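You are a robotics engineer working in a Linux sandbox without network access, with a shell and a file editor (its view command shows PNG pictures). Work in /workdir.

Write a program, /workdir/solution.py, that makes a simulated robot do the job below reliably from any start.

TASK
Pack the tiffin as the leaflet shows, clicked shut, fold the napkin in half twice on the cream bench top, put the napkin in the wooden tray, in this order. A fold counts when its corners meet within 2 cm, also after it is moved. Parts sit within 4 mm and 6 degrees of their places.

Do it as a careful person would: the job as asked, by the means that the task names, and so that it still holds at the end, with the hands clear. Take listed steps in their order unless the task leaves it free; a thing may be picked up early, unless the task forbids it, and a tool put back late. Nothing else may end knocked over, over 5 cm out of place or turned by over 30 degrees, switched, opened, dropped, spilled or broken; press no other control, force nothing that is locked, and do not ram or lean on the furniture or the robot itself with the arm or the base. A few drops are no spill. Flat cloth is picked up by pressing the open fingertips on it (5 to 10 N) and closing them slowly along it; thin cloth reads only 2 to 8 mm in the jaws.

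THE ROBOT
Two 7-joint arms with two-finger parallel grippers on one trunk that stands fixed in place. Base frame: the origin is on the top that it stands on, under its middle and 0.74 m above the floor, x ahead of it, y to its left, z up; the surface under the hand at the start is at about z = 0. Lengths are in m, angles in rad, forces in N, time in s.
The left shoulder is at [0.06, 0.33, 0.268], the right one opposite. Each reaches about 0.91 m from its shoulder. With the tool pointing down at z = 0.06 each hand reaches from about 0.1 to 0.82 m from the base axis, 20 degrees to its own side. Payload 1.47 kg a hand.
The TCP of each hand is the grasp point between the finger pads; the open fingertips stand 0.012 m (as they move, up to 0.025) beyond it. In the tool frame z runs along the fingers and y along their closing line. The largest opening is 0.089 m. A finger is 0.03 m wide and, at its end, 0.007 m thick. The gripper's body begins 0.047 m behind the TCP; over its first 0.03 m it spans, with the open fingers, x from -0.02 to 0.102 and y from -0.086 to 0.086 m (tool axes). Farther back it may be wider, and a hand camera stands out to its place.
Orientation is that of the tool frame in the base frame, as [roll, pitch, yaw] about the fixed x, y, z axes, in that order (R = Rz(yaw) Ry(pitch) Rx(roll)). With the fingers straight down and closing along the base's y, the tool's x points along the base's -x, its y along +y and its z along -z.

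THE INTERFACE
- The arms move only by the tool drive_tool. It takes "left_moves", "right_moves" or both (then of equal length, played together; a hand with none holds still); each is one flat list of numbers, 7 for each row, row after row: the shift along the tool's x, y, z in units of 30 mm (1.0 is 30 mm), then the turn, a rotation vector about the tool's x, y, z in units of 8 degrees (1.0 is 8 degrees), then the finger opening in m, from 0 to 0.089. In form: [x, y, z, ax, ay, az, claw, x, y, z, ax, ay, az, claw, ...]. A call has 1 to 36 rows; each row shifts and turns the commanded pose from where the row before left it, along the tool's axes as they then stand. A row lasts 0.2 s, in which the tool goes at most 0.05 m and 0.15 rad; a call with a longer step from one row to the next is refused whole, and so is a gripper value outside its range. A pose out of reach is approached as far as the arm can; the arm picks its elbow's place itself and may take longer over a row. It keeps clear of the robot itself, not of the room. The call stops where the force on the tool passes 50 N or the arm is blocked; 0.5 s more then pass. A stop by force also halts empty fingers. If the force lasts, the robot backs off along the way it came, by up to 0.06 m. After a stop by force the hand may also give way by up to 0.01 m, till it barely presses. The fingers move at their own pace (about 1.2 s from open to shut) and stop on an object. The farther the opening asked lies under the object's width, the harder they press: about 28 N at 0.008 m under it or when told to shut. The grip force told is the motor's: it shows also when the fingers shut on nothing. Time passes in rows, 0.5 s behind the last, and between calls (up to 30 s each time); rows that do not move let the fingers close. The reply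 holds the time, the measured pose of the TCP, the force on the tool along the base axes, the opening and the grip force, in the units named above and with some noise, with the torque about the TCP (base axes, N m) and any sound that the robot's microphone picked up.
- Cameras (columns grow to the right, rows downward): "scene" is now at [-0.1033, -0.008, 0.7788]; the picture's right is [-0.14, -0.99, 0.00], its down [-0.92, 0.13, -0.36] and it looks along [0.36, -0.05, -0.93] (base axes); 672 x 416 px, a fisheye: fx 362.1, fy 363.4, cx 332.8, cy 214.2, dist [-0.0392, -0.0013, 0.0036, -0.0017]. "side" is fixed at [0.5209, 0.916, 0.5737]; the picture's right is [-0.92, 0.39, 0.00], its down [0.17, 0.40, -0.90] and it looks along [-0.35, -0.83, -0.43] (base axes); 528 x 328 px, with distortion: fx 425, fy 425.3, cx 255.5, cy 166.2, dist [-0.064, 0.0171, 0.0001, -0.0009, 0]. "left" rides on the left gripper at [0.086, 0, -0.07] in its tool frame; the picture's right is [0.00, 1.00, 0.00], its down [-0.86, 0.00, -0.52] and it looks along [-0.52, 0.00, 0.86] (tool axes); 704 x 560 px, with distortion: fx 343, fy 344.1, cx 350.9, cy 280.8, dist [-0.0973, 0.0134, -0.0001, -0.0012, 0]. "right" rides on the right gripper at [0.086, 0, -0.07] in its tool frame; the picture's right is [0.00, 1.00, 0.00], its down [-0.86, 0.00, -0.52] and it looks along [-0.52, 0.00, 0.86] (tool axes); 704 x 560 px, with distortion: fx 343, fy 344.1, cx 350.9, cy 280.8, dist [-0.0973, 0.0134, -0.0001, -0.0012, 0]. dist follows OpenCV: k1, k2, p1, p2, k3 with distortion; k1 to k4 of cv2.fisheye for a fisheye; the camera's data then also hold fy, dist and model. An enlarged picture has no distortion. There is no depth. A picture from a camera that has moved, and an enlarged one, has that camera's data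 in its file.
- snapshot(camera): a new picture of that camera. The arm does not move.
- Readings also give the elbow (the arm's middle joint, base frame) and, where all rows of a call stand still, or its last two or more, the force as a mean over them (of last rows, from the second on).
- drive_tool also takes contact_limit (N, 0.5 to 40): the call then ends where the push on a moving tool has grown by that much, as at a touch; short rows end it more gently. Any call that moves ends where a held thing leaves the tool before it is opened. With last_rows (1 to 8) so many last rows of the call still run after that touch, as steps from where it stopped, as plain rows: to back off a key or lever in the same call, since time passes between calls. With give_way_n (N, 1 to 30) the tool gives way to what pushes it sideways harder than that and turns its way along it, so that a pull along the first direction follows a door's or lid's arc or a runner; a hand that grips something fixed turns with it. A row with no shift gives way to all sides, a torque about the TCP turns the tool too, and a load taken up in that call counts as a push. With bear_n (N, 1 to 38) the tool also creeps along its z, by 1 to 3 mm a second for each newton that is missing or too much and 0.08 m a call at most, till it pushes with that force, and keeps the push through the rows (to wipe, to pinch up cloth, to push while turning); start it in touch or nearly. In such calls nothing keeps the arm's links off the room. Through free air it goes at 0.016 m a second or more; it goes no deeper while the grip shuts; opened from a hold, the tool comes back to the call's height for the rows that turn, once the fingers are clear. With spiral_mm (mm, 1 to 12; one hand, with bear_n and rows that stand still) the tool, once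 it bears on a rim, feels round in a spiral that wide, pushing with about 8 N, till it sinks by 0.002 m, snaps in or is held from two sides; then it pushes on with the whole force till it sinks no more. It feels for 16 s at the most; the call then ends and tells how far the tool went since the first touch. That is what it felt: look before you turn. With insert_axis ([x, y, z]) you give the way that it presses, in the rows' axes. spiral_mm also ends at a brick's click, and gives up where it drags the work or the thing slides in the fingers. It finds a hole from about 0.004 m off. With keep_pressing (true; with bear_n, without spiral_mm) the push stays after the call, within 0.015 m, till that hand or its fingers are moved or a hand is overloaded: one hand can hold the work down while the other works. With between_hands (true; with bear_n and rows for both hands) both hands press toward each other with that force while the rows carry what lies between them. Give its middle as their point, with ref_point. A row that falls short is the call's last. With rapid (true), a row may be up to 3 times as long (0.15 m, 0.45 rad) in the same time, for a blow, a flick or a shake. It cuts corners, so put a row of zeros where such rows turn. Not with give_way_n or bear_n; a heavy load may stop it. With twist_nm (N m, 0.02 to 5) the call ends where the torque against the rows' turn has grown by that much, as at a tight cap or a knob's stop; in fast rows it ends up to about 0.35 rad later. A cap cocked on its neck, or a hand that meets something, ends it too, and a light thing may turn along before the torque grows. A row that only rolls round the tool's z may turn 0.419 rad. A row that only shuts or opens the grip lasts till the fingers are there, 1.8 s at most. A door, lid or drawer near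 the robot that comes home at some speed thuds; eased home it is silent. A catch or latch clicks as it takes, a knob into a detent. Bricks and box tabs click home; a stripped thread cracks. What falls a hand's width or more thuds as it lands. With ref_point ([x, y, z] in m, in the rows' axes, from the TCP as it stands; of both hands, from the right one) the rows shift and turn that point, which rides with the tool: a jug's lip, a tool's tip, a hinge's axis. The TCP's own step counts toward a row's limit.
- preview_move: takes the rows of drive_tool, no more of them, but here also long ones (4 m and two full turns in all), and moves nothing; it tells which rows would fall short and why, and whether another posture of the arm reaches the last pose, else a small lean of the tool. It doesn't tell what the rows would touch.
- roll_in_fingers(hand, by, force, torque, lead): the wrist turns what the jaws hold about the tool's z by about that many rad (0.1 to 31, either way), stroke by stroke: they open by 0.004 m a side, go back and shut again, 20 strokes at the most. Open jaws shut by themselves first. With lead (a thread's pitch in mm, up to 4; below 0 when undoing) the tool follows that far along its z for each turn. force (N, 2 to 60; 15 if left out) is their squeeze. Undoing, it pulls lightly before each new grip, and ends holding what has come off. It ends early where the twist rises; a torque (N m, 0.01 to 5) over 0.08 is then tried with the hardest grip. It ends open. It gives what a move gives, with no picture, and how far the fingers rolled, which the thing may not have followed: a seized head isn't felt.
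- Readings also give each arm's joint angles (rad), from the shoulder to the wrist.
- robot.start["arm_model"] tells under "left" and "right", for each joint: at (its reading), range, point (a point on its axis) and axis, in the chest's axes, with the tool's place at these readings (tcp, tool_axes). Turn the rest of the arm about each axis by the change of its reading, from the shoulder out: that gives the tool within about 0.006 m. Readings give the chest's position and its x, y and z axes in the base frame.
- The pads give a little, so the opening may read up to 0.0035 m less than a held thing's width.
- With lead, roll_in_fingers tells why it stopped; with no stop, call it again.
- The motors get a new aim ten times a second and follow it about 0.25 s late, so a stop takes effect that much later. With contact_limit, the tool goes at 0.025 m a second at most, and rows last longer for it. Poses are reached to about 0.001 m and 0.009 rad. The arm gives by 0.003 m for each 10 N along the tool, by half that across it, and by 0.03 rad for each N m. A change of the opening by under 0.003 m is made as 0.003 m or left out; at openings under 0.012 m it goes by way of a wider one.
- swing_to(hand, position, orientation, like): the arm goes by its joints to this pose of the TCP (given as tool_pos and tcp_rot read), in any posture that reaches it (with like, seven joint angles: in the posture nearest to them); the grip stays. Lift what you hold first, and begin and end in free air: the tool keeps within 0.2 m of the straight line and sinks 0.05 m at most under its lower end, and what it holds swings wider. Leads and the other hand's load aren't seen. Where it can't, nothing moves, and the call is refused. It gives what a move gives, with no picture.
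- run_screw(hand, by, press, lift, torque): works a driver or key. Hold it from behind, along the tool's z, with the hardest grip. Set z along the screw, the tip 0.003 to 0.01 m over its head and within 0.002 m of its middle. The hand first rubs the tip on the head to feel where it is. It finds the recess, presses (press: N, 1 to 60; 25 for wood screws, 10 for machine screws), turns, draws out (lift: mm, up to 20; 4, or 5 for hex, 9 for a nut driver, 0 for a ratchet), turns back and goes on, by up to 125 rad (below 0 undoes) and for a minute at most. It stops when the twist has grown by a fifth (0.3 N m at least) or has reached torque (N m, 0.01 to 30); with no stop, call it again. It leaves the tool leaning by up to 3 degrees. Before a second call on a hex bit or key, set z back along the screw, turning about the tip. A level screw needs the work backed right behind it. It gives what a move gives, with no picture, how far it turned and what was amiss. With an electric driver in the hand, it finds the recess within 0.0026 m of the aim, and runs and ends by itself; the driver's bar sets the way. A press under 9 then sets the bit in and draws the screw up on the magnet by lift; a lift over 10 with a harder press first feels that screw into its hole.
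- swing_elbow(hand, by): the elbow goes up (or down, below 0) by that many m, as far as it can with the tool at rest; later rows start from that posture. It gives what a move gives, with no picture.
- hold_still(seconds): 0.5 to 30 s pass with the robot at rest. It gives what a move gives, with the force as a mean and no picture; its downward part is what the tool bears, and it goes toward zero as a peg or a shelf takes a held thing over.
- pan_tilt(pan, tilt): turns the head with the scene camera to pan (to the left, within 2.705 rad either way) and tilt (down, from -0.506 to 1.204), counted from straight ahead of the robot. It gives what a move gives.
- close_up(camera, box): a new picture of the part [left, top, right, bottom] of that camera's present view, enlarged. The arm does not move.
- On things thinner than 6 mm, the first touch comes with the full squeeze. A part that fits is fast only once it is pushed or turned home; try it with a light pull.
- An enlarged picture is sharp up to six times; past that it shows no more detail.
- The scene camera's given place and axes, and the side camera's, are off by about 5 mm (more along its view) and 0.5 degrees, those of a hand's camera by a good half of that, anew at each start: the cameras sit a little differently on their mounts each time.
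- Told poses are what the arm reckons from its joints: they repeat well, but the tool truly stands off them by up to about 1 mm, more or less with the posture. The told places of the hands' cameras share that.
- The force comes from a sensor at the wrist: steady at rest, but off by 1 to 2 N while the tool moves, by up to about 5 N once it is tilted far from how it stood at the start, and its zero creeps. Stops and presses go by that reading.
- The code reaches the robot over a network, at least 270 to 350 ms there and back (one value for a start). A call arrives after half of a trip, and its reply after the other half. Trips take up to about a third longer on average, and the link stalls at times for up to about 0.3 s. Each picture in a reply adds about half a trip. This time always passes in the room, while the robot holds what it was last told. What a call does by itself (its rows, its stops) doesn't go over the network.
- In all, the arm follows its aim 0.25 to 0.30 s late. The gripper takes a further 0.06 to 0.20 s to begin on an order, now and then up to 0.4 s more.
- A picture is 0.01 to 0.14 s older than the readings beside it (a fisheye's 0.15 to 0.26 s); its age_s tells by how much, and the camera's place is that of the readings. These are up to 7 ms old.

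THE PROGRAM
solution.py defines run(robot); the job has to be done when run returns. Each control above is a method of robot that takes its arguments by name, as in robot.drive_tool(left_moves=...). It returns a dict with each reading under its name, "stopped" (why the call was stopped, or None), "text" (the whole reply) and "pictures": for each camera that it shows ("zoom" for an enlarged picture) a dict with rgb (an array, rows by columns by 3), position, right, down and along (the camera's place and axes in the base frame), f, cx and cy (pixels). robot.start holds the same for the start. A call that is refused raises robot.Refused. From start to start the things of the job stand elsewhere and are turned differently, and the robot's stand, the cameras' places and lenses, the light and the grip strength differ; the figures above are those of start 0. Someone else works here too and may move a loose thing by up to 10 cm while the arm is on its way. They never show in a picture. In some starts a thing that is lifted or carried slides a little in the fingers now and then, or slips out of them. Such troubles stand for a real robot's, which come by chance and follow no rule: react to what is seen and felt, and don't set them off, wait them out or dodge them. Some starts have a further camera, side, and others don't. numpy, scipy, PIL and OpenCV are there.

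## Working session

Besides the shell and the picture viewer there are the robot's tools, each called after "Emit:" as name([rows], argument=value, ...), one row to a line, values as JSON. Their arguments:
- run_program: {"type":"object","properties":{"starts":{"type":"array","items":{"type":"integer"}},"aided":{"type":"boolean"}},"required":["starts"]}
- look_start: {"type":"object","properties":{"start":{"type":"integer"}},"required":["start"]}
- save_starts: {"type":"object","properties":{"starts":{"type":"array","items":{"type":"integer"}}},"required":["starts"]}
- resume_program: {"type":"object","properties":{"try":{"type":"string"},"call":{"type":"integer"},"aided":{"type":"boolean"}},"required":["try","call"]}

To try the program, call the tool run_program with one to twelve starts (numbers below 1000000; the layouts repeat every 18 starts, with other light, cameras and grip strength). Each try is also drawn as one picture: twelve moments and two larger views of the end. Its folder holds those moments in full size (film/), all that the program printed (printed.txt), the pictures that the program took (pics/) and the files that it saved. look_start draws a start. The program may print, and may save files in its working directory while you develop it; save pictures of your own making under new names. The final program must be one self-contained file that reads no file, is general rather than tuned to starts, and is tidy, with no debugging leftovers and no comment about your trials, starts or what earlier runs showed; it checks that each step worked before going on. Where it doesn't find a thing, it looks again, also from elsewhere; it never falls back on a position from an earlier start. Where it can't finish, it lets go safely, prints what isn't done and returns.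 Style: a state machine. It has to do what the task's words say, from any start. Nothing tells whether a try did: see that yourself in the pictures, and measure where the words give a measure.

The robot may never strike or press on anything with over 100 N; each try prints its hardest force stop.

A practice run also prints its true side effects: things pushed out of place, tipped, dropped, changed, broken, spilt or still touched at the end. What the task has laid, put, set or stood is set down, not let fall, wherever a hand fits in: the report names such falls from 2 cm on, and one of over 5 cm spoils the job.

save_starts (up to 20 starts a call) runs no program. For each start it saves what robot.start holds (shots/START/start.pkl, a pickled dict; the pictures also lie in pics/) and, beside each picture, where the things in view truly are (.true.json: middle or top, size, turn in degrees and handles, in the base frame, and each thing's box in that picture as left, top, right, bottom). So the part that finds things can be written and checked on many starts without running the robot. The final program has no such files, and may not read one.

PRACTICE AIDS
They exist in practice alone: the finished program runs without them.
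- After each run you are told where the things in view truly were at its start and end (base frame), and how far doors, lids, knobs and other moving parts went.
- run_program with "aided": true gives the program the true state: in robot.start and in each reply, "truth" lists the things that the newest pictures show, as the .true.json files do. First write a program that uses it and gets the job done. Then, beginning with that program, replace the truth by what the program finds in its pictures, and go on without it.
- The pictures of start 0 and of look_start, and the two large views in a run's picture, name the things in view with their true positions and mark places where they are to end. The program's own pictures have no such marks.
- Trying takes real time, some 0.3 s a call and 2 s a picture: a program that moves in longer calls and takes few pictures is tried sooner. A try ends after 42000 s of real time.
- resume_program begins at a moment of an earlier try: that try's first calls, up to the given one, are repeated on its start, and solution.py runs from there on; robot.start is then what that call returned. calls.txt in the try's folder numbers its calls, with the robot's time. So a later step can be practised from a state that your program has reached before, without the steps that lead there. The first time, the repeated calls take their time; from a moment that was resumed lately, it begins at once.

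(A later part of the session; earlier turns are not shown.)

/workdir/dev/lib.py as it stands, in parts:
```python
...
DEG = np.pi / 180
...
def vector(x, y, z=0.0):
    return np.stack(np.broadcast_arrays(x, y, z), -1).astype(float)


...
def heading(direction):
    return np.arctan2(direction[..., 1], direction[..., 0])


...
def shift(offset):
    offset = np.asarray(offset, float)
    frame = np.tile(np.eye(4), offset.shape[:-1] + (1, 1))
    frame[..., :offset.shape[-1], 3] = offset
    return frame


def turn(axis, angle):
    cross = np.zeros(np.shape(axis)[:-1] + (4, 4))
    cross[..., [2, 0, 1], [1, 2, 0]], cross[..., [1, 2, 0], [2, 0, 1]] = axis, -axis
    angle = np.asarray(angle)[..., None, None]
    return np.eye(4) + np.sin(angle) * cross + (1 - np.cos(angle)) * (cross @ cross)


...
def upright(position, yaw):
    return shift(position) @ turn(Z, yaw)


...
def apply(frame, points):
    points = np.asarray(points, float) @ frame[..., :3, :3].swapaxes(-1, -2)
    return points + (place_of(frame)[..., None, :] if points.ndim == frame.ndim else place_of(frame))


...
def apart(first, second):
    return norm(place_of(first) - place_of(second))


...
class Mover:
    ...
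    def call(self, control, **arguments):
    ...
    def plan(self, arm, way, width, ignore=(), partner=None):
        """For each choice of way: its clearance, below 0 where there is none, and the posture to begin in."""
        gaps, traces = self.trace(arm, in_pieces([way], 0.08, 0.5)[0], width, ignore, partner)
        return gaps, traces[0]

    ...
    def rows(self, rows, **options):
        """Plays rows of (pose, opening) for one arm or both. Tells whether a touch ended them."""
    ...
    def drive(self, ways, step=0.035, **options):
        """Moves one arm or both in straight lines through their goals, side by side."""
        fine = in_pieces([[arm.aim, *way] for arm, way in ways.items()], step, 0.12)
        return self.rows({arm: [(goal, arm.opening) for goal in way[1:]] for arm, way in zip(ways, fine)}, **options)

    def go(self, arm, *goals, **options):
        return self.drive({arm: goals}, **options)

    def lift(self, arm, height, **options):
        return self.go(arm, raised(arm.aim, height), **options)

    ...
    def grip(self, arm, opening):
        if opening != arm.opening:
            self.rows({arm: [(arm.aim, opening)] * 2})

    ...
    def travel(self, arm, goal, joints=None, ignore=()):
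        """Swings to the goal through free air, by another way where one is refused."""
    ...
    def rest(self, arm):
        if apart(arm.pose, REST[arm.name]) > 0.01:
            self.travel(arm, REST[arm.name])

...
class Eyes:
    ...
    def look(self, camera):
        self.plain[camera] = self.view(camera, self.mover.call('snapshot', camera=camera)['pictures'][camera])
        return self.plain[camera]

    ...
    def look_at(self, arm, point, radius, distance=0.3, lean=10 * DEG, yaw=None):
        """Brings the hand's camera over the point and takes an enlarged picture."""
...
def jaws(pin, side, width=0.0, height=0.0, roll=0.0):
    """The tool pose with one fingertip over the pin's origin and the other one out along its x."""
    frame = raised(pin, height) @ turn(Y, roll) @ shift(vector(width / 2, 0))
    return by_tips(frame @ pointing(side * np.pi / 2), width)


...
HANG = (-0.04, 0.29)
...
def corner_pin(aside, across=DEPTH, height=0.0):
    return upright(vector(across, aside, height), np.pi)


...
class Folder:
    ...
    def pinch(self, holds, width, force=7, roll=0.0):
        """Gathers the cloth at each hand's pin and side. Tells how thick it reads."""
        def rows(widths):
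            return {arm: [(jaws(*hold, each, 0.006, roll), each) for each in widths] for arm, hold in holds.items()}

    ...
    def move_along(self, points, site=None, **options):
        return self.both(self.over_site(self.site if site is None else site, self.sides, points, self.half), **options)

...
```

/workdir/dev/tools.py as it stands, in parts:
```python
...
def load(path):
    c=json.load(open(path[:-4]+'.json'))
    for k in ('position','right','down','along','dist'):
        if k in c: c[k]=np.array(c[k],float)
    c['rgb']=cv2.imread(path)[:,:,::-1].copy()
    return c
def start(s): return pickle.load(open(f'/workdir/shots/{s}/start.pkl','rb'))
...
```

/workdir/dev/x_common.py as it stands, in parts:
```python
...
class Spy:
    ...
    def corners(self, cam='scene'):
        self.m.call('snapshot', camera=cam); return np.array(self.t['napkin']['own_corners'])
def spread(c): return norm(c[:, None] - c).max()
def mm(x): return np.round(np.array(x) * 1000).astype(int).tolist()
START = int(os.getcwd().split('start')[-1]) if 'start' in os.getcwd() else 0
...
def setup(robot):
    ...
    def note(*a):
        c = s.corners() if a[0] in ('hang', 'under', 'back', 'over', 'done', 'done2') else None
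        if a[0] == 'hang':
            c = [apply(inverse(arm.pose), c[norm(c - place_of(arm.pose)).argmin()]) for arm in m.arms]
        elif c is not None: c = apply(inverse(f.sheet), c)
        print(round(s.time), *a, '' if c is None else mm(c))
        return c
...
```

```bash
cd /workdir && cat src/60_napkin.py dev/x_common.py dev/e_fold.py dev/build.sh dev/big.py dev/t8.py dev/sv.py dev/t10.py
```

```text
# ------------------------------------------------------ folding the napkin

def jaws(pin, side, width=0.0, height=0.0, roll=0.0):
    """The tool pose with one fingertip over the pin's origin and the other one out along its x."""
    frame = raised(pin, height) @ turn(Y, roll) @ shift(vector(width / 2, 0))
    return by_tips(frame @ pointing(side * np.pi / 2), width)


def eased(arm, pin):
    """The pin leaning so that the wrist comes to a handier distance from the shoulder; level on the bench."""
    point = place_of(pin)
    outward = (point - arm.shoulder) * [1, 1, 0]
    lean = np.clip(3 * (norm(outward) - 0.45), 0, 0.5) * np.clip(point[..., 2] / 0.1, 0, 1)
    return shift(point) @ turn(np.cross(unit(outward), Z), lean) @ turn_of(pin)


# The sheet's frame lies in the middle of the hem that is held, with x across the cloth.
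CORNERS = upright((0, -SIDE / 2), 0), upright((0, SIDE / 2), -np.pi / 2)
DEPTH, HALF, NIP, LOOK = 0.034, 0.13, 0.03, 0.14
HANG = (-0.04, 0.29)
LAY = [(-0.035, 0.255), (0.07, 0.205), (0.15, 0.165), (0.15, 0.125), (0.12, 0.1)]
SIDES = (-1, -1), (1, 1), (1, -1)
END_DEPTH, END_INSET, END_NIP = 0.034, 0.062, 0.042


def corner_pin(aside, across=DEPTH, height=0.0):
    return upright(vector(across, aside, height), np.pi)


def pin_at(corner, index):
    """Where to pinch a corner that is to become the sheet's first or second."""
    return raised(corner.pose, -corner.pose[2, 3]) @ inverse(CORNERS[index]) @ corner_pin((2 * index - 1) * HALF)


def end_pin(end):
    return upright(vector(END_INSET, end * (SIDE / 2 - END_DEPTH)), end * np.pi / 2)


class Folder:
    """Spreads the napkin, folds it and carries it."""

    def __init__(self, mover, eyes):
        self.mover, self.eyes, self.room = mover, eyes, mover.room
        self.sites = {}

    def pinch(self, holds, width, force=7, roll=0.0):
        """Gathers the cloth at each hand's pin and side. Tells how thick it reads."""
        def rows(widths):
            return {arm: [(jaws(*hold, each, 0.006, roll), each) for each in widths] for arm, hold in holds.items()}

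        self.mover.drive({arm: [jaws(*hold, width, height, roll) for height in (0.03, 0.006)]
                          for arm, hold in holds.items()}, step=0.015)
        self.mover.rows(rows([width] * 4 + [*np.linspace(width, 0.012, int(width / 0.0055))[1:], 0, 0]), bear_n=force)
        self.mover.rows(rows([0] * 3))
        return np.array([arm.width for arm in holds])

    def smooth_out(self, holds, force=4):
        """Opens the fingers on the cloth, so that one holds it and the other strokes its hem flat."""
        self.mover.drive({arm: [jaws(*hold, 0, 0.005)] for arm, hold in holds.items()}, step=0.01)
        widths = [0, 0, 0, 0.012, 0.018, 0.024, 0.03, 0.036, 0.042, 0.042]
        self.mover.rows({arm: [(jaws(*hold, width, 0.005), width) for width in widths]
                         for arm, hold in holds.items()}, bear_n=force)
        self.mover.drive({arm: [jaws(*hold, arm.opening, 0.08)] for arm, hold in holds.items()}, step=0.02)

    def sharpen(self, camera, frame, kinds=HEMS, reach=0.03):
        """The flat corner near this pose, from an enlarged picture."""
        middle = apply(frame, (0.015, 0.015, 0))
        gingham = Gingham(self.eyes.close_up(camera, middle, 0.07 + reach), middle, 0.08 + reach)
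        return gingham.corner_near(frame, kinds, reach)

    def inspect(self):
        """Looks down on the napkin. Gives its picture and its flat corners."""
        self.mover.rest(self.mover.left)
        gingham = Gingham(self.eyes.look_at(self.mover.right, self.middle, 0.27, 0.42), self.middle, 0.27)
        self.middle = gingham.cloth().mean(0) * [1, 1, 0]
        return gingham, [corner for corner in gingham.corners()[:4] if corner.score > 0.65]

    def over_site(self, site, sides, points, half=HALF):
        """For both arms, the way along points (across the sheet, height) of the site."""
        splay = np.maximum(HALF - half, 0) / 0.15
        return [[jaws(eased(arm, site @ corner_pin(end * half, *point) @ turn(X, end * splay)), side) for point in points]
                for arm, end, side in zip(self.mover.arms, (-1, 1), sides)]

    def over_pins(self, pins, sides, heights):
        return [[jaws(eased(arm, raised(pin, height)), side, NIP) for height in heights]
                for arm, pin, side in zip(self.mover.arms, pins, sides)]

    def best_site(self, sides):
        """Where the once folded sheet has most room, with the hands' cameras on these sides."""
        outline = np.vstack([rectangle(0.075 * X, half, SIDE / 2, 7)[:, :3] for half in (0.08, 0.025)])
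        x, y, yaw = choices(np.arange(0.14, 0.48, 0.015), self.room.tray[1, 3] + np.arange(0.1, 0.6, 0.015),
                            np.arange(-160, -30, 10) * DEG)
        sites = upright(vector(x, y), yaw)
        sites = sites[self.room.free_top(apply(sites, 0.075 * X)) > 0.07]
        room = self.room.free_top(apply(sites, outline)).min(1)
        sites, room = sites[np.argsort(-room)[:400]], np.sort(room)[::-1][:400]
        points = [HANG, *LAY[2:4], (DEPTH, 0), (DEPTH - 0.015, 0)]
        gaps = self.mover.plan_both(self.over_site(sites, sides, points), NIP)[0]
        merits = np.where(gaps > 0, np.minimum(gaps, 0.03) + np.minimum(room, 0.04), -1)
        return sites[merits.argmax()], merits.max()

    def both(self, ways, **options):
        return self.mover.drive(dict(zip(self.mover.arms, ways)), **options)

    def reach_for(self, pins, merits, width, ignore):
        """Brings both hands over the best of these pairs of pins, by way of the site. Gives its number."""
        mover, plans = self.mover, []
        for sides in SIDES:
            site, merit = self.sites.get(sides) or self.sites.setdefault(sides, self.best_site(sides))
            gaps = mover.plan_both(self.over_pins(pins, sides, [0]), width, ignore)[0]
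            some = np.argsort(np.where(gaps > 0, -merits - np.minimum(gaps, 0.02), np.inf))[:300]
            ways = zip(self.over_site(site, sides, [HANG]), self.over_pins(pins[:, some], sides, (0.22, 0, 0.22)),
                       self.over_site(site, sides, [HANG], np.minimum(apart(*pins[:, some]) / 2, HALF)),
                       self.over_site(site, sides, [HANG, LAY[2], (DEPTH, 0)]))
            gaps, postures = mover.plan_both([sum(way, []) for way in ways], width, ignore)
            plans += [(merit + merits[i] + 2 * min(gap, 0.01), i, site, sides, posture)
                      for i, gap, posture in zip(some, gaps, postures) if gap > 0.001 and merit > 0]
        if not plans:
            raise Setback('the hands find no room to take the napkin')
        _, best, self.site, self.sides, postures = max(plans, key=lambda plan: plan[0])
        mover.rest(mover.left)
        mover.rows({arm: [(arm.aim, width)] * 2 for arm in mover.arms})
        for i in (1, 0):
            mover.travel(mover.arms[i], self.over_site(self.site, self.sides, [HANG])[i][0], postures[i])
        self.both(self.over_pins(pins[:, best], self.sides, [0.22, LOOK]))
        self.note('site', mm(self.site[:2, 3]), round(yaw_of(self.site) / DEG), self.sides, mm(place_of(pins[:, best])[:, :2]))
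        return best

    def move_along(self, points, site=None, **options):
        return self.both(self.over_site(self.site if site is None else site, self.sides, points, self.half), **options)

    def hang(self, pins, width):
        """Pinches the napkin, lifts it over the site and draws it taut. Tells how thick it reads."""
        thickness = self.pinch(dict(zip(self.mover.arms, zip(pins, self.sides))), width)
        self.both(self.over_pins(pins, self.sides, [0.22]), step=0.03)
        self.half = min(apart(*pins) / 2, HALF - 0.01)
        self.move_along([HANG], step=0.03)
        self.half = HALF + 0.015
        taut = self.move_along([HANG], step=0.001, contact_limit=2.5)
        span = norm(np.subtract(*(apply(arm.pose, finger_length(0) * Z) for arm in self.mover.arms)))
        self.half = span / 2 - 0.002
        self.note('hang', thickness, taut, round(span / 2, 4))
        return thickness

    def lay_out(self):
        """Trails the hanging napkin's lower part flat onto the site and lets the rest down behind it."""
        self.move_along([HANG, *LAY[:4], (0.17, 0.03)], step=0.015)
        self.mover.rows({arm: [(arm.aim, 0.04)] * 3 for arm in self.mover.arms})
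        self.move_along([LAY[3], LAY[2], HANG])
        self.middle = apply(self.site, 0.075 * X)

    def spread(self, gingham, corners, ignore):
        """Hangs the napkin from two points at its edge, as near to corners as can be, and lays it out."""
        points = gingham.rim(0.016)
        points = points[self.room.free_top(points, ignore) > 0.02]
        first, second = choices(*[np.arange(len(points))] * 2)
        across = points[second] - points[first]
        merits = np.minimum(norm(across), 0.25)
        nears = [np.clip(1 - norm(points - place_of(corner.pose)) / 0.12, 0, 1) for corner in corners]
        for corner, near in zip(corners, nears):
            merits += (near[first] + near[second]) * (0.07 + 0.02 * np.cos(4 * (heading(across) - yaw_of(corner.pose))))
            merits += sum(0.08 * near[first] * also[second] for other, also in zip(corners, nears) if corner.precedes(other))
        keep = np.flatnonzero((norm(across) > 0.13) & (norm(across) < 0.34) & (abs(wrap(heading(across) + 0.5)) < 2))
        keep = np.repeat(keep[np.argsort(-merits[keep])[:300]], 10)
        twists, leans = np.random.default_rng(0).uniform([[[-0.6]], [[-0.15]]], [[[0.6]], [[0.45]]], (2, 2, len(keep)))
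        pins = (upright(points[[first[keep], second[keep]]], heading(across[keep]) + np.pi / 2 + twists)
                @ turn(X, leans * [[-1], [1]]) @ shift(-0.02 * X))
        merits = merits[keep] - 0.015 * (twists ** 2 + 3 * leans ** 2).sum(0)
        self.hang(pins[:, self.reach_for(pins, merits, 0.04, ignore)], 0.04)
        self.lay_out()

    def first_fold(self, pairs):
        """Hangs the napkin from two corners, lays half of it on the bench and brings the rest back over that."""
        arms = self.mover.arms
        pins = np.array([[pin_at(corner, i) for i, corner in enumerate(pair)] for pair in pairs]).swapaxes(0, 1)
        held = pairs[self.reach_for(pins, np.array([0.1 * (a.score + b.score) for a, b in pairs]), NIP, ())]
        held = [self.sharpen(arm.name, corner.pose, [corner.hems], 0.02) for arm, corner in zip(arms, held)]
        self.note('held', [round(float(k.score), 2) for k in held], mm(apart(held[0].pose, held[1].pose)))
        self.hang([pin_at(corner, i) for i, corner in enumerate(held)], NIP)
        self.half = min(self.half, HALF)
        self.move_along([HANG, *LAY], step=0.015)
        kinds = [[kind for kind in HEMS if kind[i] != corner.hems[i] and kind[1 - i] == corner.hems[1 - i]]
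                 for i, corner in enumerate(held)]
        under = [self.sharpen(arm.name, self.site @ place, kind, 0.04) for arm, place, kind in zip(arms, CORNERS, kinds)]
        a, b = (place_of(corner.pose) * [1, 1, 0] for corner in under)
        self.sheet = upright((a + b) / 2, heading(b - a) - np.pi / 2)
        self.note('under', [round(float(k.score), 2) for k in under], mm(norm(a - b)), mm(apply(inverse(self.site), (a + b) / 2)))
        self.move_along([(0.07, 0.065), (0.045, 0.03), (DEPTH, 0.012)], self.sheet, step=0.015)
        self.note('back')
        self.smooth_out({arm: (self.sheet @ corner_pin(end * self.half), side)
                         for arm, end, side in zip(arms, (-1, 1), self.sides)})
        self.move_along([HANG])

    def second_fold(self):
        """Pinches both layers at one end and lays them on the other end."""
        mover = self.mover
        ends, sides = choices((1, -1), (1, -1))
        pins, landings = self.sheet @ end_pin(ends), self.sheet @ end_pin(-ends)
        way = [jaws(pins, sides, END_NIP, 0.1), jaws(pins, sides, END_NIP), jaws(landings, -sides, 0, 0.1),
               jaws(landings, -sides, END_NIP)]
        arm, best, posture = mover.choose(way, END_NIP, 0, 'there is no room for the second fold')
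        pin, landing, side = pins[best], landings[best], sides[best]
        mover.grip(arm, END_NIP)
        mover.travel(arm, way[0][best], posture)
        self.note('end', arm.name, ends[best], side, self.pinch({arm: (pin, side)}, END_NIP, 8))
        radius, angles = apart(pin, landing) / 2, np.linspace(0, np.pi, 11)[1:]
        arc = pin @ shift(vector(radius * (np.cos(angles) - 1), 0, 0.008 + 0.85 * radius * np.sin(angles)))
        mover.go(arm, *jaws(arc, side), step=0.015)
        self.note('over')
        self.smooth_out({arm: (landing, -side)})
        self.stack = landing, ends[best]

import os
np.set_printoptions(precision=3, suppress=True, linewidth=200)
class Spy:
    def __init__(self, m, robot):
        self.t = {t['name']: t for t in robot.start.get('truth', [])}; self.m = m; call = m.call
        def spy(control, **kw):
            r = call(control, **kw)
            for t in r.get('truth', []): self.t[t['name']] = t
            if 'time_s' in r: self.time = r['time_s']
            self.text = r['text']
            return r
        m.call = spy
    def corners(self, cam='scene'):
        self.m.call('snapshot', camera=cam); return np.array(self.t['napkin']['own_corners'])
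def spread(c): return norm(c[:, None] - c).max()
def mm(x): return np.round(np.array(x) * 1000).astype(int).tolist()
START = int(os.getcwd().split('start')[-1]) if 'start' in os.getcwd() else 0
def room_from_truth(room, t, packed=True):
    k = t['tiffin carrier']; C = upright([*k['centre'][:2], 0], k['yaw']*DEG) @ shift([-0.011, 0.022, 0])
    f = lambda x, y: tuple(apply(C, [x, y, 0])[:2])
    room.tubes['carrier'] = [(*f(0, 0), -1, 0.058, 0.008), (*f(0, -0.0785), -1, 0.023, 0.012), (*f(0.0744, 0), -1, 0.013, 0.037), (*f(0.0507, 0), -1, 0.007, 0.155), (*f(-0.0507, 0), -1, 0.007, 0.155)]
    room.tubes['tiffin'] = [(*f(0, 0), -1, 0.06, 0.185), (*f(0, -0.0785), -1, 0.023, 0.045), (*f(0.0744, 0), -1, 0.015, 0.125)]
    k = t['napkin tray']; room.tray = upright([*k['top'][:2], 0], k['yaw']*DEG)
    k = t.get('yellow chopping board', {'centre': [0.3, 0.525], 'yaw': -90}); room.board = upright([*k['centre'][:2], 0], (k['yaw']+90)*DEG)
    k = t['leaflet']; room.leaflet = upright([*k['centre'][:2], 0], (k['yaw']+90)*DEG) @ shift([-0.0965, 0, 0])
    room.right = t['cream bench top']['top'][1] - 0.6; room.front = t['cream bench top']['top'][0] + 0.38
    return C
def why(m, arm, goals, width, ignore=(), partner=NOBODY):
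    goals = in_pieces([goals], 0.1, 0.6)[0]; out = []
    for swing in (0, 1, -1):
        joints = arm.seeds(goals[0][None], swing)
        for n, g in enumerate(goals):
            joints, ok = arm.solve(g[None], joints)
            if not ok[0]: out.append(f'ik@{n}/{len(goals)} {np.round(joints[0], 1)}'); break
            column, upper, fore, hand = arm.balls(joints[0], width); links = np.vstack([upper, fore])
            terms = dict(hand=m.room.gap(hand, ignore), links=m.room.gap(links) - 0.01, self=ball_gap(hand, np.vstack([column, upper, MAST])) - 0.012, mast=ball_gap(links, MAST) - 0.015, fore=ball_gap(fore, column) + 0.01, partner=ball_gap(np.vstack([links, hand]), partner) - 0.016)
            k = min(terms, key=terms.get)
            if terms[k] < 0: out.append(f'{k}{mm(terms[k])}@{n}/{len(goals)}'); break
        else: return 'ok'
    return ','.join(out)
def setup(robot):
    m = Mover(robot); s = Spy(m, robot); e = Eyes(m); f = Folder(m, e)
    room_from_truth(m.room, s.t)
    def note(*a):
        c = s.corners() if a[0] in ('hang', 'under', 'back', 'over', 'done', 'done2') else None
        if a[0] == 'hang':
            c = [apply(inverse(arm.pose), c[norm(c - place_of(arm.pose)).argmin()]) for arm in m.arms]
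        elif c is not None: c = apply(inverse(f.sheet), c)
        print(round(s.time), *a, '' if c is None else mm(c))
        return c
    f.note = note
    return m, s, e, f
def run(robot):
    m, s, e, f = setup(robot)
    f.middle = np.array(s.t['napkin']['centre']) * [1, 1, 0]
    for n in range(5):
        g, cs = f.inspect(); K = np.array(s.t['napkin']['own_corners'])
        print([(k.hems[0][0] + k.hems[1][0], round(float(k.score), 2), int(norm(K - place_of(k.pose)).argmin()), mm(norm(K - place_of(k.pose)).min())) for k in cs], s.t['napkin']['lies_open'])
        pairs = [(a, b) for a, b in product(cs, repeat=2) if a.precedes(b) and abs(apart(a.pose, b.pose) - 0.29) < 0.025]
        if n and pairs: break
        f.spread(g, cs, () if n else ['tiffin'])
    else: return
    f.first_fold(pairs)
    c = f.note('done')
    m.rest(m.left); e.look_at(m.right, apply(f.sheet, 0.075 * X), 0.19, 0.36)
    f.second_fold()
    c = f.note('done2'); print('spread', mm(spread(c)))
    m.rest(m.left); e.look_at(m.right, apply(f.stack[0], -0.04 * X), 0.17)
#!/bin/bash
cd /workdir; cat src/*.py > dev/lib.py; cat dev/lib.py "$@" > solution.py; python3 -m py_compile solution.py
# montage of the wide hand-camera zooms of a run, redrawn from above: big.py run starts...
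import sys; sys.path.insert(0,'/workdir/dev')
from tools import *
run=sys.argv[1]; cols=int(sys.argv[2]); rows=[]
for s in sys.argv[3:]:
    t=truth(int(s)%18); by=t['cream bench top']['top'][1]; bx=t['cream bench top']['top'][0]-0.332; ims=[]
    for f in sorted(glob.glob(f'/workdir/runs/{run}_start{s}/pics/*zoom.png')):
        c=load(f)
        if c['rgb'].shape[0]/c['f']*c['position'][2]>0.33:
            im=top(c,0.04+bx,0.56+bx,by-0.38,by+0.1,res=0.002); cv2.putText(im,s+':'+f.split('/')[-1][:3],(3,14),0,0.5,(0,255,0),1); ims.append(im)
    rows+=ims
grid(rows,cols)
# offline: plan the first spread in all layouts, using the start-1 picture shifted to each layout
from t10 import *
import lib; lib.mm=mm
class Rb: pass
class Stop(Exception): pass
v=vw('/workdir/runs/022_start1/pics/004_zoom.png'); v.white=bench_colour(v); c1=np.array(truth0(1)['cream bench top']['top'])
g=Gingham(v,np.array([0.356,-0.18,0]),0.27); cs0=[k for k in g.corners()[:4] if k.score>0.65]; grid0=g.grid.copy()
for s in map(int,sys.argv[1:]):
    t=truth0(s); d=np.array(t['cream bench top']['top'])-c1
    t.setdefault('yellow chopping board',{'centre':[0.35+d[0],0.275+d[1]],'yaw':-90})
    if 'napkin tray' not in t: print(s,'no tray'); continue
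    rb=Rb(); rb.start=start(s); m=Mover(rb); C=room_from_truth(m.room,t); f=Folder(m,None); t0=time.time()
    g.grid=grid0+d; cs=[Corner(shift(d)@k.pose,k.hems,k.score) for k in cs0]
    def travel(arm,goal,joints=None,ignore=()):
        if joints is None: joints=m.plan(arm,[goal],arm.opening)[1][0]
        r=next(m.routes(arm,goal,joints,ignore),None); out.append('X' if r is None else f'{r[0]}/{len(r[1])}/{r[2]}'); arm.joints,arm.pose,arm.aim=joints,goal,goal
    out=[]; m.travel=travel; m.rows=lambda *a,**k:None; f.both=lambda *a,**k:None
    def note(*a): print(s,*a[1:],'from corners',mm([norm(np.array(p)/1000-k.pose[:2,3]) for p,k in zip(a[-1],cs)]),np.round([x[1] for x in f.sites.values()],3),end=' '); raise Stop
    f.note=note; m.rest(m.right)
    try: f.spread(g,cs,['tiffin'])
    except Stop: m.rest(m.left); print(out,round(time.time()-t0))
    except Setback as x: print(s,x)
import sys,time; sys.path.insert(0,'/workdir/dev')
from tools import grid,glob,pickle,start,truth as truth0
from lib import *
np.set_printoptions(precision=4,suppress=True,linewidth=170)
def survey(path):
    data,t=pickle.load(open(path,'rb'))
    vs=[]
    for n,p,c,cov in data:
        v=View(p,c,np.zeros(6),cov,np.zeros((0,4))); v.name=n; vs.append(v)
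    return vs,t
def show(view,sights,scale=1,crop=None):
    im=cv2.resize(view.rgb,None,fx=scale,fy=scale,interpolation=cv2.INTER_CUBIC)
    for s in sights:
        P=s.outline(view)[0]
        for u,v in view.project(P): cv2.circle(im,(int(((u+.5)*scale-.5)*16),int(((v+.5)*scale-.5)*16)),9,(0,255,0),-1,cv2.LINE_AA,4)
    return im
SETS=sorted(glob.glob('/workdir/runs/*/survey.pkl'))
from sv import *
from tools import load
exec(open('x_common.py').read())
def vw(f):
    c=load(f); v=View(c,np.eye(4),np.zeros(6),NOBODY,np.zeros((0,4))); return v
if __name__=='__main__':
  for f,w,c in (('022_start2/pics/059_zoom.png',0,(0.3,-0.03)),('022_start5/pics/053_zoom.png',0,(0.29,-0.03))):
    v=vw('/workdir/runs/'+f); v.white=bench_colour(v); g=Gingham(v,np.array([*c,0]),0.27)
    print([(k.hems,round(float(k.score),2),mm(place_of(k.pose))) for k in g.corners()[:6]])
```

```bash
cd /workdir && python3 dev/mont.py v/a.png 2 700 start0/pics/000_scene.png start0/pics/000_side.png 2>&1 | tail -2; cat dev/mont.py dev/tools.py; ls runs | tail -20; cat runs/023_start17/printed.txt | head -30
```

```text
import sys,cv2,numpy as np,glob
# usage: mont.py out cols size [rot] files...
out=sys.argv[1]; cols=int(sys.argv[2]); size=int(sys.argv[3]); fs=sys.argv[4:]
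rot=False
if fs[0]=='rot': rot=True; fs=fs[1:]
ims=[]
for f in fs:
    i=cv2.imread(f)
    if rot: i=i[::-1,::-1].copy()
    k=size/max(i.shape[:2]); i=cv2.resize(i,None,fx=k,fy=k,interpolation=cv2.INTER_AREA if k<1 else cv2.INTER_CUBIC)
    cv2.putText(i,f.split('/')[-1][:-4],(3,14),0,0.5,(0,255,0),1)
    ims.append(i)
H=max(i.shape[0] for i in ims); W=max(i.shape[1] for i in ims)
ims=[cv2.copyMakeBorder(i,0,H-i.shape[0],0,W-i.shape[1],0) for i in ims]
while len(ims)%cols: ims.append(np.zeros_like(ims[0]))
cv2.imwrite(out,np.vstack([np.hstack(ims[r:r+cols]) for r in range(0,len(ims),cols)]))
import pickle, json, glob, cv2, numpy as np, sys, os
sys.path.insert(0,'/workdir/dev')
from base1 import project
def load(path):
    c=json.load(open(path[:-4]+'.json'))
    for k in ('position','right','down','along','dist'):
        if k in c: c[k]=np.array(c[k],float)
    c['rgb']=cv2.imread(path)[:,:,::-1].copy()
    return c
def start(s): return pickle.load(open(f'/workdir/shots/{s}/start.pkl','rb'))
def truth(s):
    th={}
    for f in glob.glob(f'/workdir/shots/{s}/pics/*.true.json'):
        for t in json.load(open(f))['things']: th[t['name']]=t
    return th
def top(c, x0,x1,y0,y1,z=0,res=0.001):
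    X,Y=np.meshgrid(np.arange(x1,x0,-res),np.arange(y1,y0,-res),indexing='ij')
    uv=project(c,np.stack([X,Y,X*0+z],-1)).astype(np.float32)
    return cv2.remap(c['rgb'],uv[...,0],uv[...,1],cv2.INTER_LINEAR)
def grid(ims,cols,out='/workdir/v/a.png'):
    H=max(i.shape[0] for i in ims); W=max(i.shape[1] for i in ims)
    ims=[cv2.copyMakeBorder(i,0,H-i.shape[0],0,W-i.shape[1],0) for i in ims]
    while len(ims)%cols: ims.append(np.zeros_like(ims[0]))
    cv2.imwrite(out,np.vstack([np.hstack(ims[r:r+cols]) for r in range(0,len(ims),cols)])[:,:,::-1])
019_start0
019_start1
019_start5
020_start5
021_start5
022_start0
022_start1
022_start10
022_start17
022_start2
022_start5
023_start0
023_start1
023_start10
023_start17
023_start2
023_start5
023_start6
024_start1
025_start1
[('rw', 0.81, 3, 3), ('rw', 0.73, 2, 32)] 0.39
32 site [275, 127] -90 (1, 1) [[277, 160], [414, 24]] 
52 hang [0.002 0.002] True 0.1326 [[4, 1, -12], [-22, 3, 32]]
[('rw', 0.87, 1, 3), ('rr', 0.87, 0, 4)] 0.55
88 site [275, 127] -90 (1, 1) [[156, 69], [413, 59]] 
88 held [0.87, 0.88] 299 
107 hang [0.002 0.002] True 0.1348 [[18, 5, 37], [-22, 10, 25]]
113 under [0.78, 0.79] 303 [-9, -5, 0] [[121, 156, 103], [124, -144, 89], [-3, -147, 1], [1, 153, 1]]
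118 back [[24, 153, 14], [26, -148, 3], [-3, -147, 1], [-1, 153, 1]]
127 done [[-3, 150, 2], [-19, -147, 2], [-24, -148, 1], [-7, 153, 1]]
151 end right -1 1 [0.003] 
158 over [[-4, 159, 2], [-5, 88, 13], [0, 88, 5], [-9, 160, 1]]
164 done2 [[-8, 185, 2], [-5, 111, 6], [-3, 110, 5], [-14, 186, 1]]
spread 77
```

View /workdir/v/a.png

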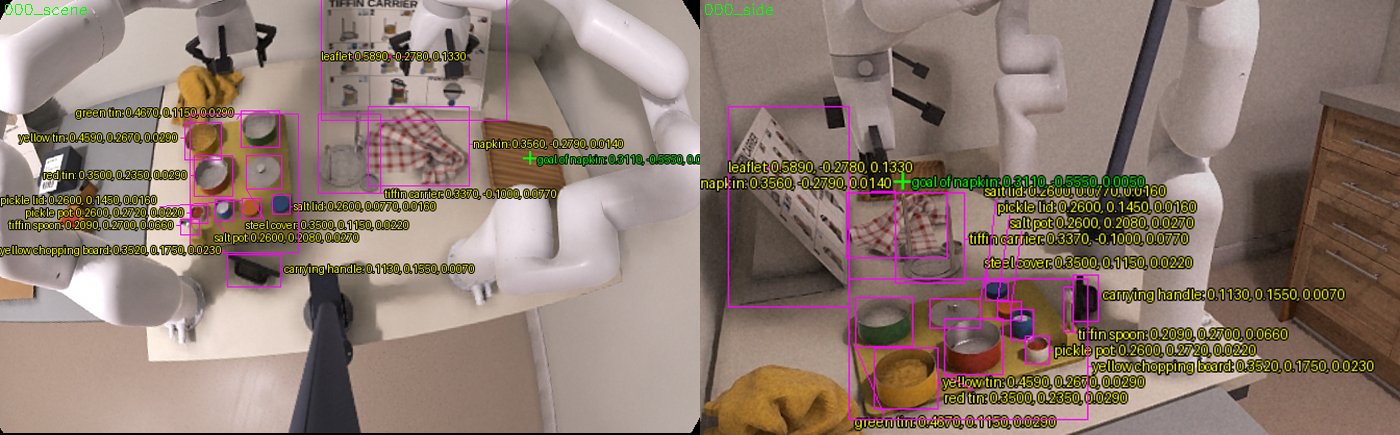

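```bash
cd /workdir && sed -n 42,46p runs/023_start17/calls.txt | cut -c1-150 && cat > dev/e_rel.py <<'EOF'
import pickle, traceback
RUN = int(os.getcwd().split('/')[-1][:3])
def resumed(robot):
    s0 = pickle.load(open(f'/workdir/shots/{START % 18}/start.pkl', 'rb'))
    st = dict(s0); st.update({k: v for k, v in robot.start.items() if k not in ('pictures', 'truth')})
    sys_t = {}
    import glob, json
    for f in glob.glob(f'/workdir/shots/{START % 18}/pics/*.true.json'):
        for t in json.load(open(f))['things']: sys_t[t['name']] = t
    st['truth'] = list(sys_t.values()); robot.start = st
    m, s, e, f = setup(robot)
    for arm in m.arms: arm.opening = 0.0 if arm.width < 0.01 else arm.opening
    return m, s, e, f
def release(m, holds, widths, height, force=None, roll=0.0):
    m.drive({arm: [jaws(*hold, 0, height, roll)] for arm, hold in holds.items()}, step=0.01)
    opt = dict(bear_n=force) if force else {}
    m.rows({arm: [(jaws(*hold, w, height, roll), w) for w in widths] for arm, hold in holds.items()}, **opt)
    m.drive({arm: [jaws(*hold, arm.opening, 0.08, roll)] for arm, hold in holds.items()}, step=0.02)
def ramp(w): return [0, 0, 0] + list(np.arange(0.012, w, 0.006)) + [w, w, w]
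V = [dict(r1=(0.04, 0.005, 3, -4), depth=0.024, r2='drop', c=(0.04, 0.05, 45, 7)),
     dict(r1=(0.04, 0.007, None, 0), depth=0.034, r2='plough', c=(0.03, 0.045, 0, 7))]
def run(robot):
  try:
    v = V[RUN % len(V)]; print(v)
    m, s, e, f = resumed(robot)
    K = s.corners(); a, b = K[2] * [1, 1, 0], K[3] * [1, 1, 0]
    f.sheet = upright((a + b) / 2, heading(b - a) - np.pi / 2); f.sides = (1, 1); f.half = 0.13; f.site = upright((0.275, 0.127), -np.pi / 2)
    w, h, force, roll = v['r1']
    release(m, {arm: (f.sheet @ corner_pin(end * f.half), side) for arm, end, side in zip(m.arms, (-1, 1), f.sides)}, ramp(w), h, force, roll * DEG)
    f.move_along([HANG]); K = f.note('done')
    m.rest(m.left); arm = m.right
    e.look_at(arm, apply(f.sheet, 0.075 * X), 0.19, 0.36)
    depth = v['depth']; x0 = K[:, 0].mean(); nip = depth + 0.01
    pin = f.sheet @ upright((x0 + 0.062, K[1:3, 1].mean() + depth), -np.pi / 2); landing = f.sheet @ upright((x0 + 0.062, K[[0, 3], 1].mean() - depth), np.pi / 2); side = 1
    m.grip(arm, nip); m.travel(arm, jaws(pin, side, nip, 0.1))
    print('pinch', f.pinch({arm: (pin, side)}, nip, 8, 2 * DEG))
    radius, angles = apart(pin, landing) / 2, np.linspace(0, np.pi, 11)[1:]
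    arc = pin @ shift(vector(radius * (np.cos(angles) - 1), 0, 0.008 + 0.85 * radius * np.sin(angles)))
    m.go(arm, *jaws(arc, side), step=0.015); f.note('over'); e.look('right')
    if v['r2'] == 'drop':
        m.rows({arm: [(jaws(landing, -side, 0, 0.01), w) for w in (0.02, 0.04, 0.06, 0.08, 0.08, 0.08)]})
        m.lift(arm, 0.1)
    else:
        m.rows({arm: [(jaws(landing, -side, 0, 0.008), w) for w in (0.02, 0.04, 0.06, 0.08, 0.08, 0.08)]})
        f.note('over')
        m.go(arm, jaws(landing @ shift(0.045 * X), -side, 0, 0.008), jaws(landing @ shift(0.065 * X), -side, 0, 0.03), step=0.008)
        m.lift(arm, 0.1)
    K = f.note('done2'); print('spread', mm(spread(K)))
    e.look_at(arm, apply(landing, -0.04 * X), 0.15)
    # carry
    depth, nip, ang, roll = v['c']
    corner = f.sheet @ upright((K[:, 0].mean(), K[:, 1].mean()), np.pi / 2)
    pin = corner @ turn(Z, ang * DEG) @ shift((-depth, -0.02 * (ang == 0)))
    sides = np.array([1, -1]); way = [jaws(pin, sides, nip, 0.1, roll * DEG), jaws(pin, sides, nip, 0, roll * DEG)]
    gaps, postures = m.plan(arm, way, nip); i = gaps.argmax(); print(gaps)
    m.grip(arm, nip); m.travel(arm, way[0][i], postures[i])
    print('pinch', f.pinch({arm: (pin, sides[i])}, nip, 8, roll * DEG)); f.note('over')
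    m.go(arm, jaws(pin @ shift(-0.02 * X), sides[i], 0, 0.08), jaws(pin @ shift(-0.06 * X), sides[i], 0, 0.22), step=0.02); K = f.note('over'); print('spread', mm(spread(K)), arm.width)
    m.call('snapshot', camera='left')
  except Exception as x: print('EXC', traceback.format_exc()[-400:])
EOF
dev/build.sh dev/x_common.py dev/e_rel.py
```

```text
42 114.1 s close_up
43 115.0 s snapshot
44 118.0 s drive_tool
45 118.3 s snapshot
46 120.4 s drive_tool
```

Emit:
resume_program(try="023_start17", call=44, aided=true)

```text
start 17: the program ran to its end; ended at 184 s after 33 calls; force stops 0; side effects: napkin is still touched; picture: runs/026_start17/film.png
truly, at the start (base frame, m): tiffin carrier middle [0.309, 0.25, 0.077], turned -102.0 degrees; yellow tin middle [0.417, 0.585, 0.029], turned -90.0 degrees; green tin middle [0.417, 0.465, 0.029], turned -90.0 degrees; red tin middle [0.307, 0.613, 0.029], turned 103.0 degrees; pickle pot middle [0.21, 0.622, 0.022], turned -90.0 degrees; steel cover middle [0.307, 0.505, 0.022], turned -91.0 degrees; tiffin spoon middle [0.159, 0.62, 0.066], turned -90.0 degrees; salt pot middle [0.206, 0.509, 0.027], turned -4.0 degrees; pickle lid middle [0.295, 0.403, 0.016], turned 152.0 degrees; carrying handle middle [0.098, 0.454, 0.012], turned -44.0 degrees; salt lid middle [0.21, 0.427, 0.016], turned 90.0 degrees; napkin middle [0.306, 0.07, 0.015], its own corners [[0.288, 0.019, 0.001], [0.206, 0.072, 0.03], [0.262, 0.203, 0.031], [0.458, 0.036, 0.003]], 39% lying open; cream bench top top [0.282, 0.175, 0.0], turned 90.0 degrees; napkin tray top [0.264, -0.183, 0.005], turned -85.0 degrees; leaflet middle [0.555, 0.062, 0.133], turned -91.0 degrees; wooden tray middle [0.264, -0.183, 0.011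], turned -85.0 degrees
truly, at the end (base frame, m): tiffin carrier middle [0.309, 0.25, 0.077], turned -102.0 degrees; yellow tin middle [0.417, 0.585, 0.029], turned -90.0 degrees; green tin middle [0.417, 0.465, 0.029], turned -90.0 degrees; red tin middle [0.307, 0.613, 0.029], turned 103.0 degrees; pickle pot middle [0.21, 0.622, 0.022], turned -90.0 degrees; steel cover middle [0.307, 0.505, 0.022], turned -91.0 degrees; tiffin spoon middle [0.159, 0.62, 0.066], turned -90.0 degrees; salt pot middle [0.206, 0.509, 0.027], turned -4.0 degrees; pickle lid middle [0.295, 0.403, 0.016], turned 152.0 degrees; carrying handle middle [0.098, 0.454, 0.012], turned -44.0 degrees; salt lid middle [0.21, 0.427, 0.016], turned 90.0 degrees; napkin middle [0.329, 0.057, 0.146], its own corners [[0.332, 0.064, 0.206], [0.333, 0.057, 0.262], [0.345, 0.044, 0.267], [0.377, 0.138, 0.013]], 13% lying open; cream bench top top [0.282, 0.175, 0.0], turned 90.0 degrees; napkin tray top [0.264, -0.183, 0.005], turned -85.0 degrees; leaflet middle [0.555, 0.062, 0.133], turned -91.0 degrees; wooden tray middle [0.264, -0.183, 0.011], turned -85.0 degrees
{'r1': (0.04, 0.005, 3, -4), 'depth': 0.024, 'r2': 'drop', 'c': (0.04, 0.05, 45, 7)}
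128 done [[8, 147, 4], [4, -142, 2], [-4, -148, 1], [-4, 151, 2]]
pinch [0.004]
159 over [[0, 140, 3], [21, 109, 43], [27, 91, 25], [-7, 146, 2]]
165 done2 [[-1, 140, 3], [22, 125, 50], [40, 124, 53], [-7, 146, 2]]
spread 73
[-1.     0.026]
pinch [0.004]
179 over [[33, 106, 2], [35, 105, 48], [50, 118, 52], [25, 131, 2]]
183 over [[75, 58, 206], [82, 60, 263], [95, 72, 267], [0, 104, 13]]
spread 273 0.0036
```

Emit:
resume_program(try="023_start17", call=44, aided=true)

```text
start 17: the program ran to its end; ended at 187 s after 35 calls; force stops 0; side effects: napkin is still touched; picture: runs/027_start17/film.png
truly, at the start (base frame, m): tiffin carrier middle [0.309, 0.25, 0.077], turned -102.0 degrees; yellow tin middle [0.417, 0.585, 0.029], turned -90.0 degrees; green tin middle [0.417, 0.465, 0.029], turned -90.0 degrees; red tin middle [0.307, 0.613, 0.029], turned 103.0 degrees; pickle pot middle [0.21, 0.622, 0.022], turned -90.0 degrees; steel cover middle [0.307, 0.505, 0.022], turned -91.0 degrees; tiffin spoon middle [0.159, 0.62, 0.066], turned -90.0 degrees; salt pot middle [0.206, 0.509, 0.027], turned -4.0 degrees; pickle lid middle [0.295, 0.403, 0.016], turned 152.0 degrees; carrying handle middle [0.098, 0.454, 0.012], turned -44.0 degrees; salt lid middle [0.21, 0.427, 0.016], turned 90.0 degrees; napkin middle [0.306, 0.07, 0.015], its own corners [[0.288, 0.019, 0.001], [0.206, 0.072, 0.03], [0.262, 0.203, 0.031], [0.458, 0.036, 0.003]], 39% lying open; cream bench top top [0.282, 0.175, 0.0], turned 90.0 degrees; napkin tray top [0.264, -0.183, 0.005], turned -85.0 degrees; leaflet middle [0.555, 0.062, 0.133], turned -91.0 degrees; wooden tray middle [0.264, -0.183, 0.011], turned -85.0 degrees
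truly, at the end (base frame, m): tiffin carrier middle [0.309, 0.25, 0.077], turned -102.0 degrees; yellow tin middle [0.417, 0.585, 0.029], turned -90.0 degrees; green tin middle [0.417, 0.465, 0.029], turned -90.0 degrees; red tin middle [0.307, 0.613, 0.029], turned 103.0 degrees; pickle pot middle [0.21, 0.622, 0.022], turned -90.0 degrees; steel cover middle [0.307, 0.505, 0.022], turned -91.0 degrees; tiffin spoon middle [0.159, 0.62, 0.066], turned -90.0 degrees; salt pot middle [0.206, 0.509, 0.027], turned -4.0 degrees; pickle lid middle [0.295, 0.403, 0.016], turned 152.0 degrees; carrying handle middle [0.098, 0.454, 0.012], turned -44.0 degrees; salt lid middle [0.21, 0.427, 0.016], turned 90.0 degrees; napkin middle [0.322, 0.096, 0.165], its own corners [[0.323, 0.132, 0.227], [0.323, 0.136, 0.249], [0.323, 0.121, 0.266], [0.334, 0.132, 0.217]], 13% lying open; cream bench top top [0.282, 0.175, 0.0], turned 90.0 degrees; napkin tray top [0.264, -0.183, 0.005], turned -85.0 degrees; leaflet middle [0.579, 0.061, 0.133], turned -92.0 degrees; yellow chopping board middle [0.302, 0.525, 0.023], turned -90.0 degrees
{'r1': (0.04, 0.007, None, 0), 'depth': 0.034, 'r2': 'plough', 'c': (0.03, 0.045, 0, 7)}
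128 done [[6, 144, 5], [10, -145, 2], [-2, -149, 1], [-1, 151, 1]]
pinch [0.004]
160 over [[1, 145, 5], [11, 102, 30], [23, 86, 26], [-6, 152, 2]]
164 over [[0, 146, 4], [3, 110, 35], [14, 89, 27], [-7, 152, 2]]
169 done2 [[0, 146, 4], [3, 138, 40], [19, 123, 51], [-7, 152, 2]]
spread 63
[0.016 0.016]
pinch [0.003]
182 over [[8, 110, 13], [4, 113, 34], [19, 115, 52], [8, 119, 1]]
186 over [[7, 50, 227], [3, 50, 249], [18, 50, 266], [7, 61, 217]]
spread 51 0.0032
```

```bash
cd /workdir && ls runs/027_start17/pics | grep png | tr '\n' ' '; cat runs/027_start17/calls.txt | tail -36 | tr '\n' ';'; python3 dev/mont.py v/a.png 3 460 $(ls runs/026_start17/pics/*{zoom,right}.png | sort) $(ls runs/027_start17/pics/*{zoom,right}.png | sort)
```

```text
062_scene.png 068_scene.png 074_zoom.png 083_scene.png 084_right.png 086_scene.png 089_scene.png 091_zoom.png 098_scene.png 100_scene.png 101_left.png 44 118.0 s drive_tool;45 118.4 s snapshot;46 120.5 s drive_tool;47 123.5 s drive_tool;48 125.2 s drive_tool;49 127.5 s drive_tool;50 127.8 s snapshot;51 129.5 s drive_tool;52 132.9 s swing_to;53 134.3 s drive_tool;54 136.1 s swing_to;55 136.4 s close_up;56 138.1 s drive_tool;57 144.9 s swing_to;58 147.2 s drive_tool;59 151.2 s drive_tool;60 152.6 s drive_tool;61 159.5 s drive_tool;62 159.8 s snapshot;63 160.3 s snapshot;64 164.0 s drive_tool;65 164.4 s snapshot;66 167.4 s drive_tool;67 168.9 s drive_tool;68 169.2 s snapshot;69 170.8 s swing_to;70 171.1 s close_up;71 173.2 s drive_tool;72 174.6 s swing_to;73 176.8 s drive_tool;74 180.3 s drive_tool;75 181.8 s drive_tool;76 182.1 s snapshot;77 185.5 s drive_tool;78 185.9 s snapshot;79 186.4 s snapshot;
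```

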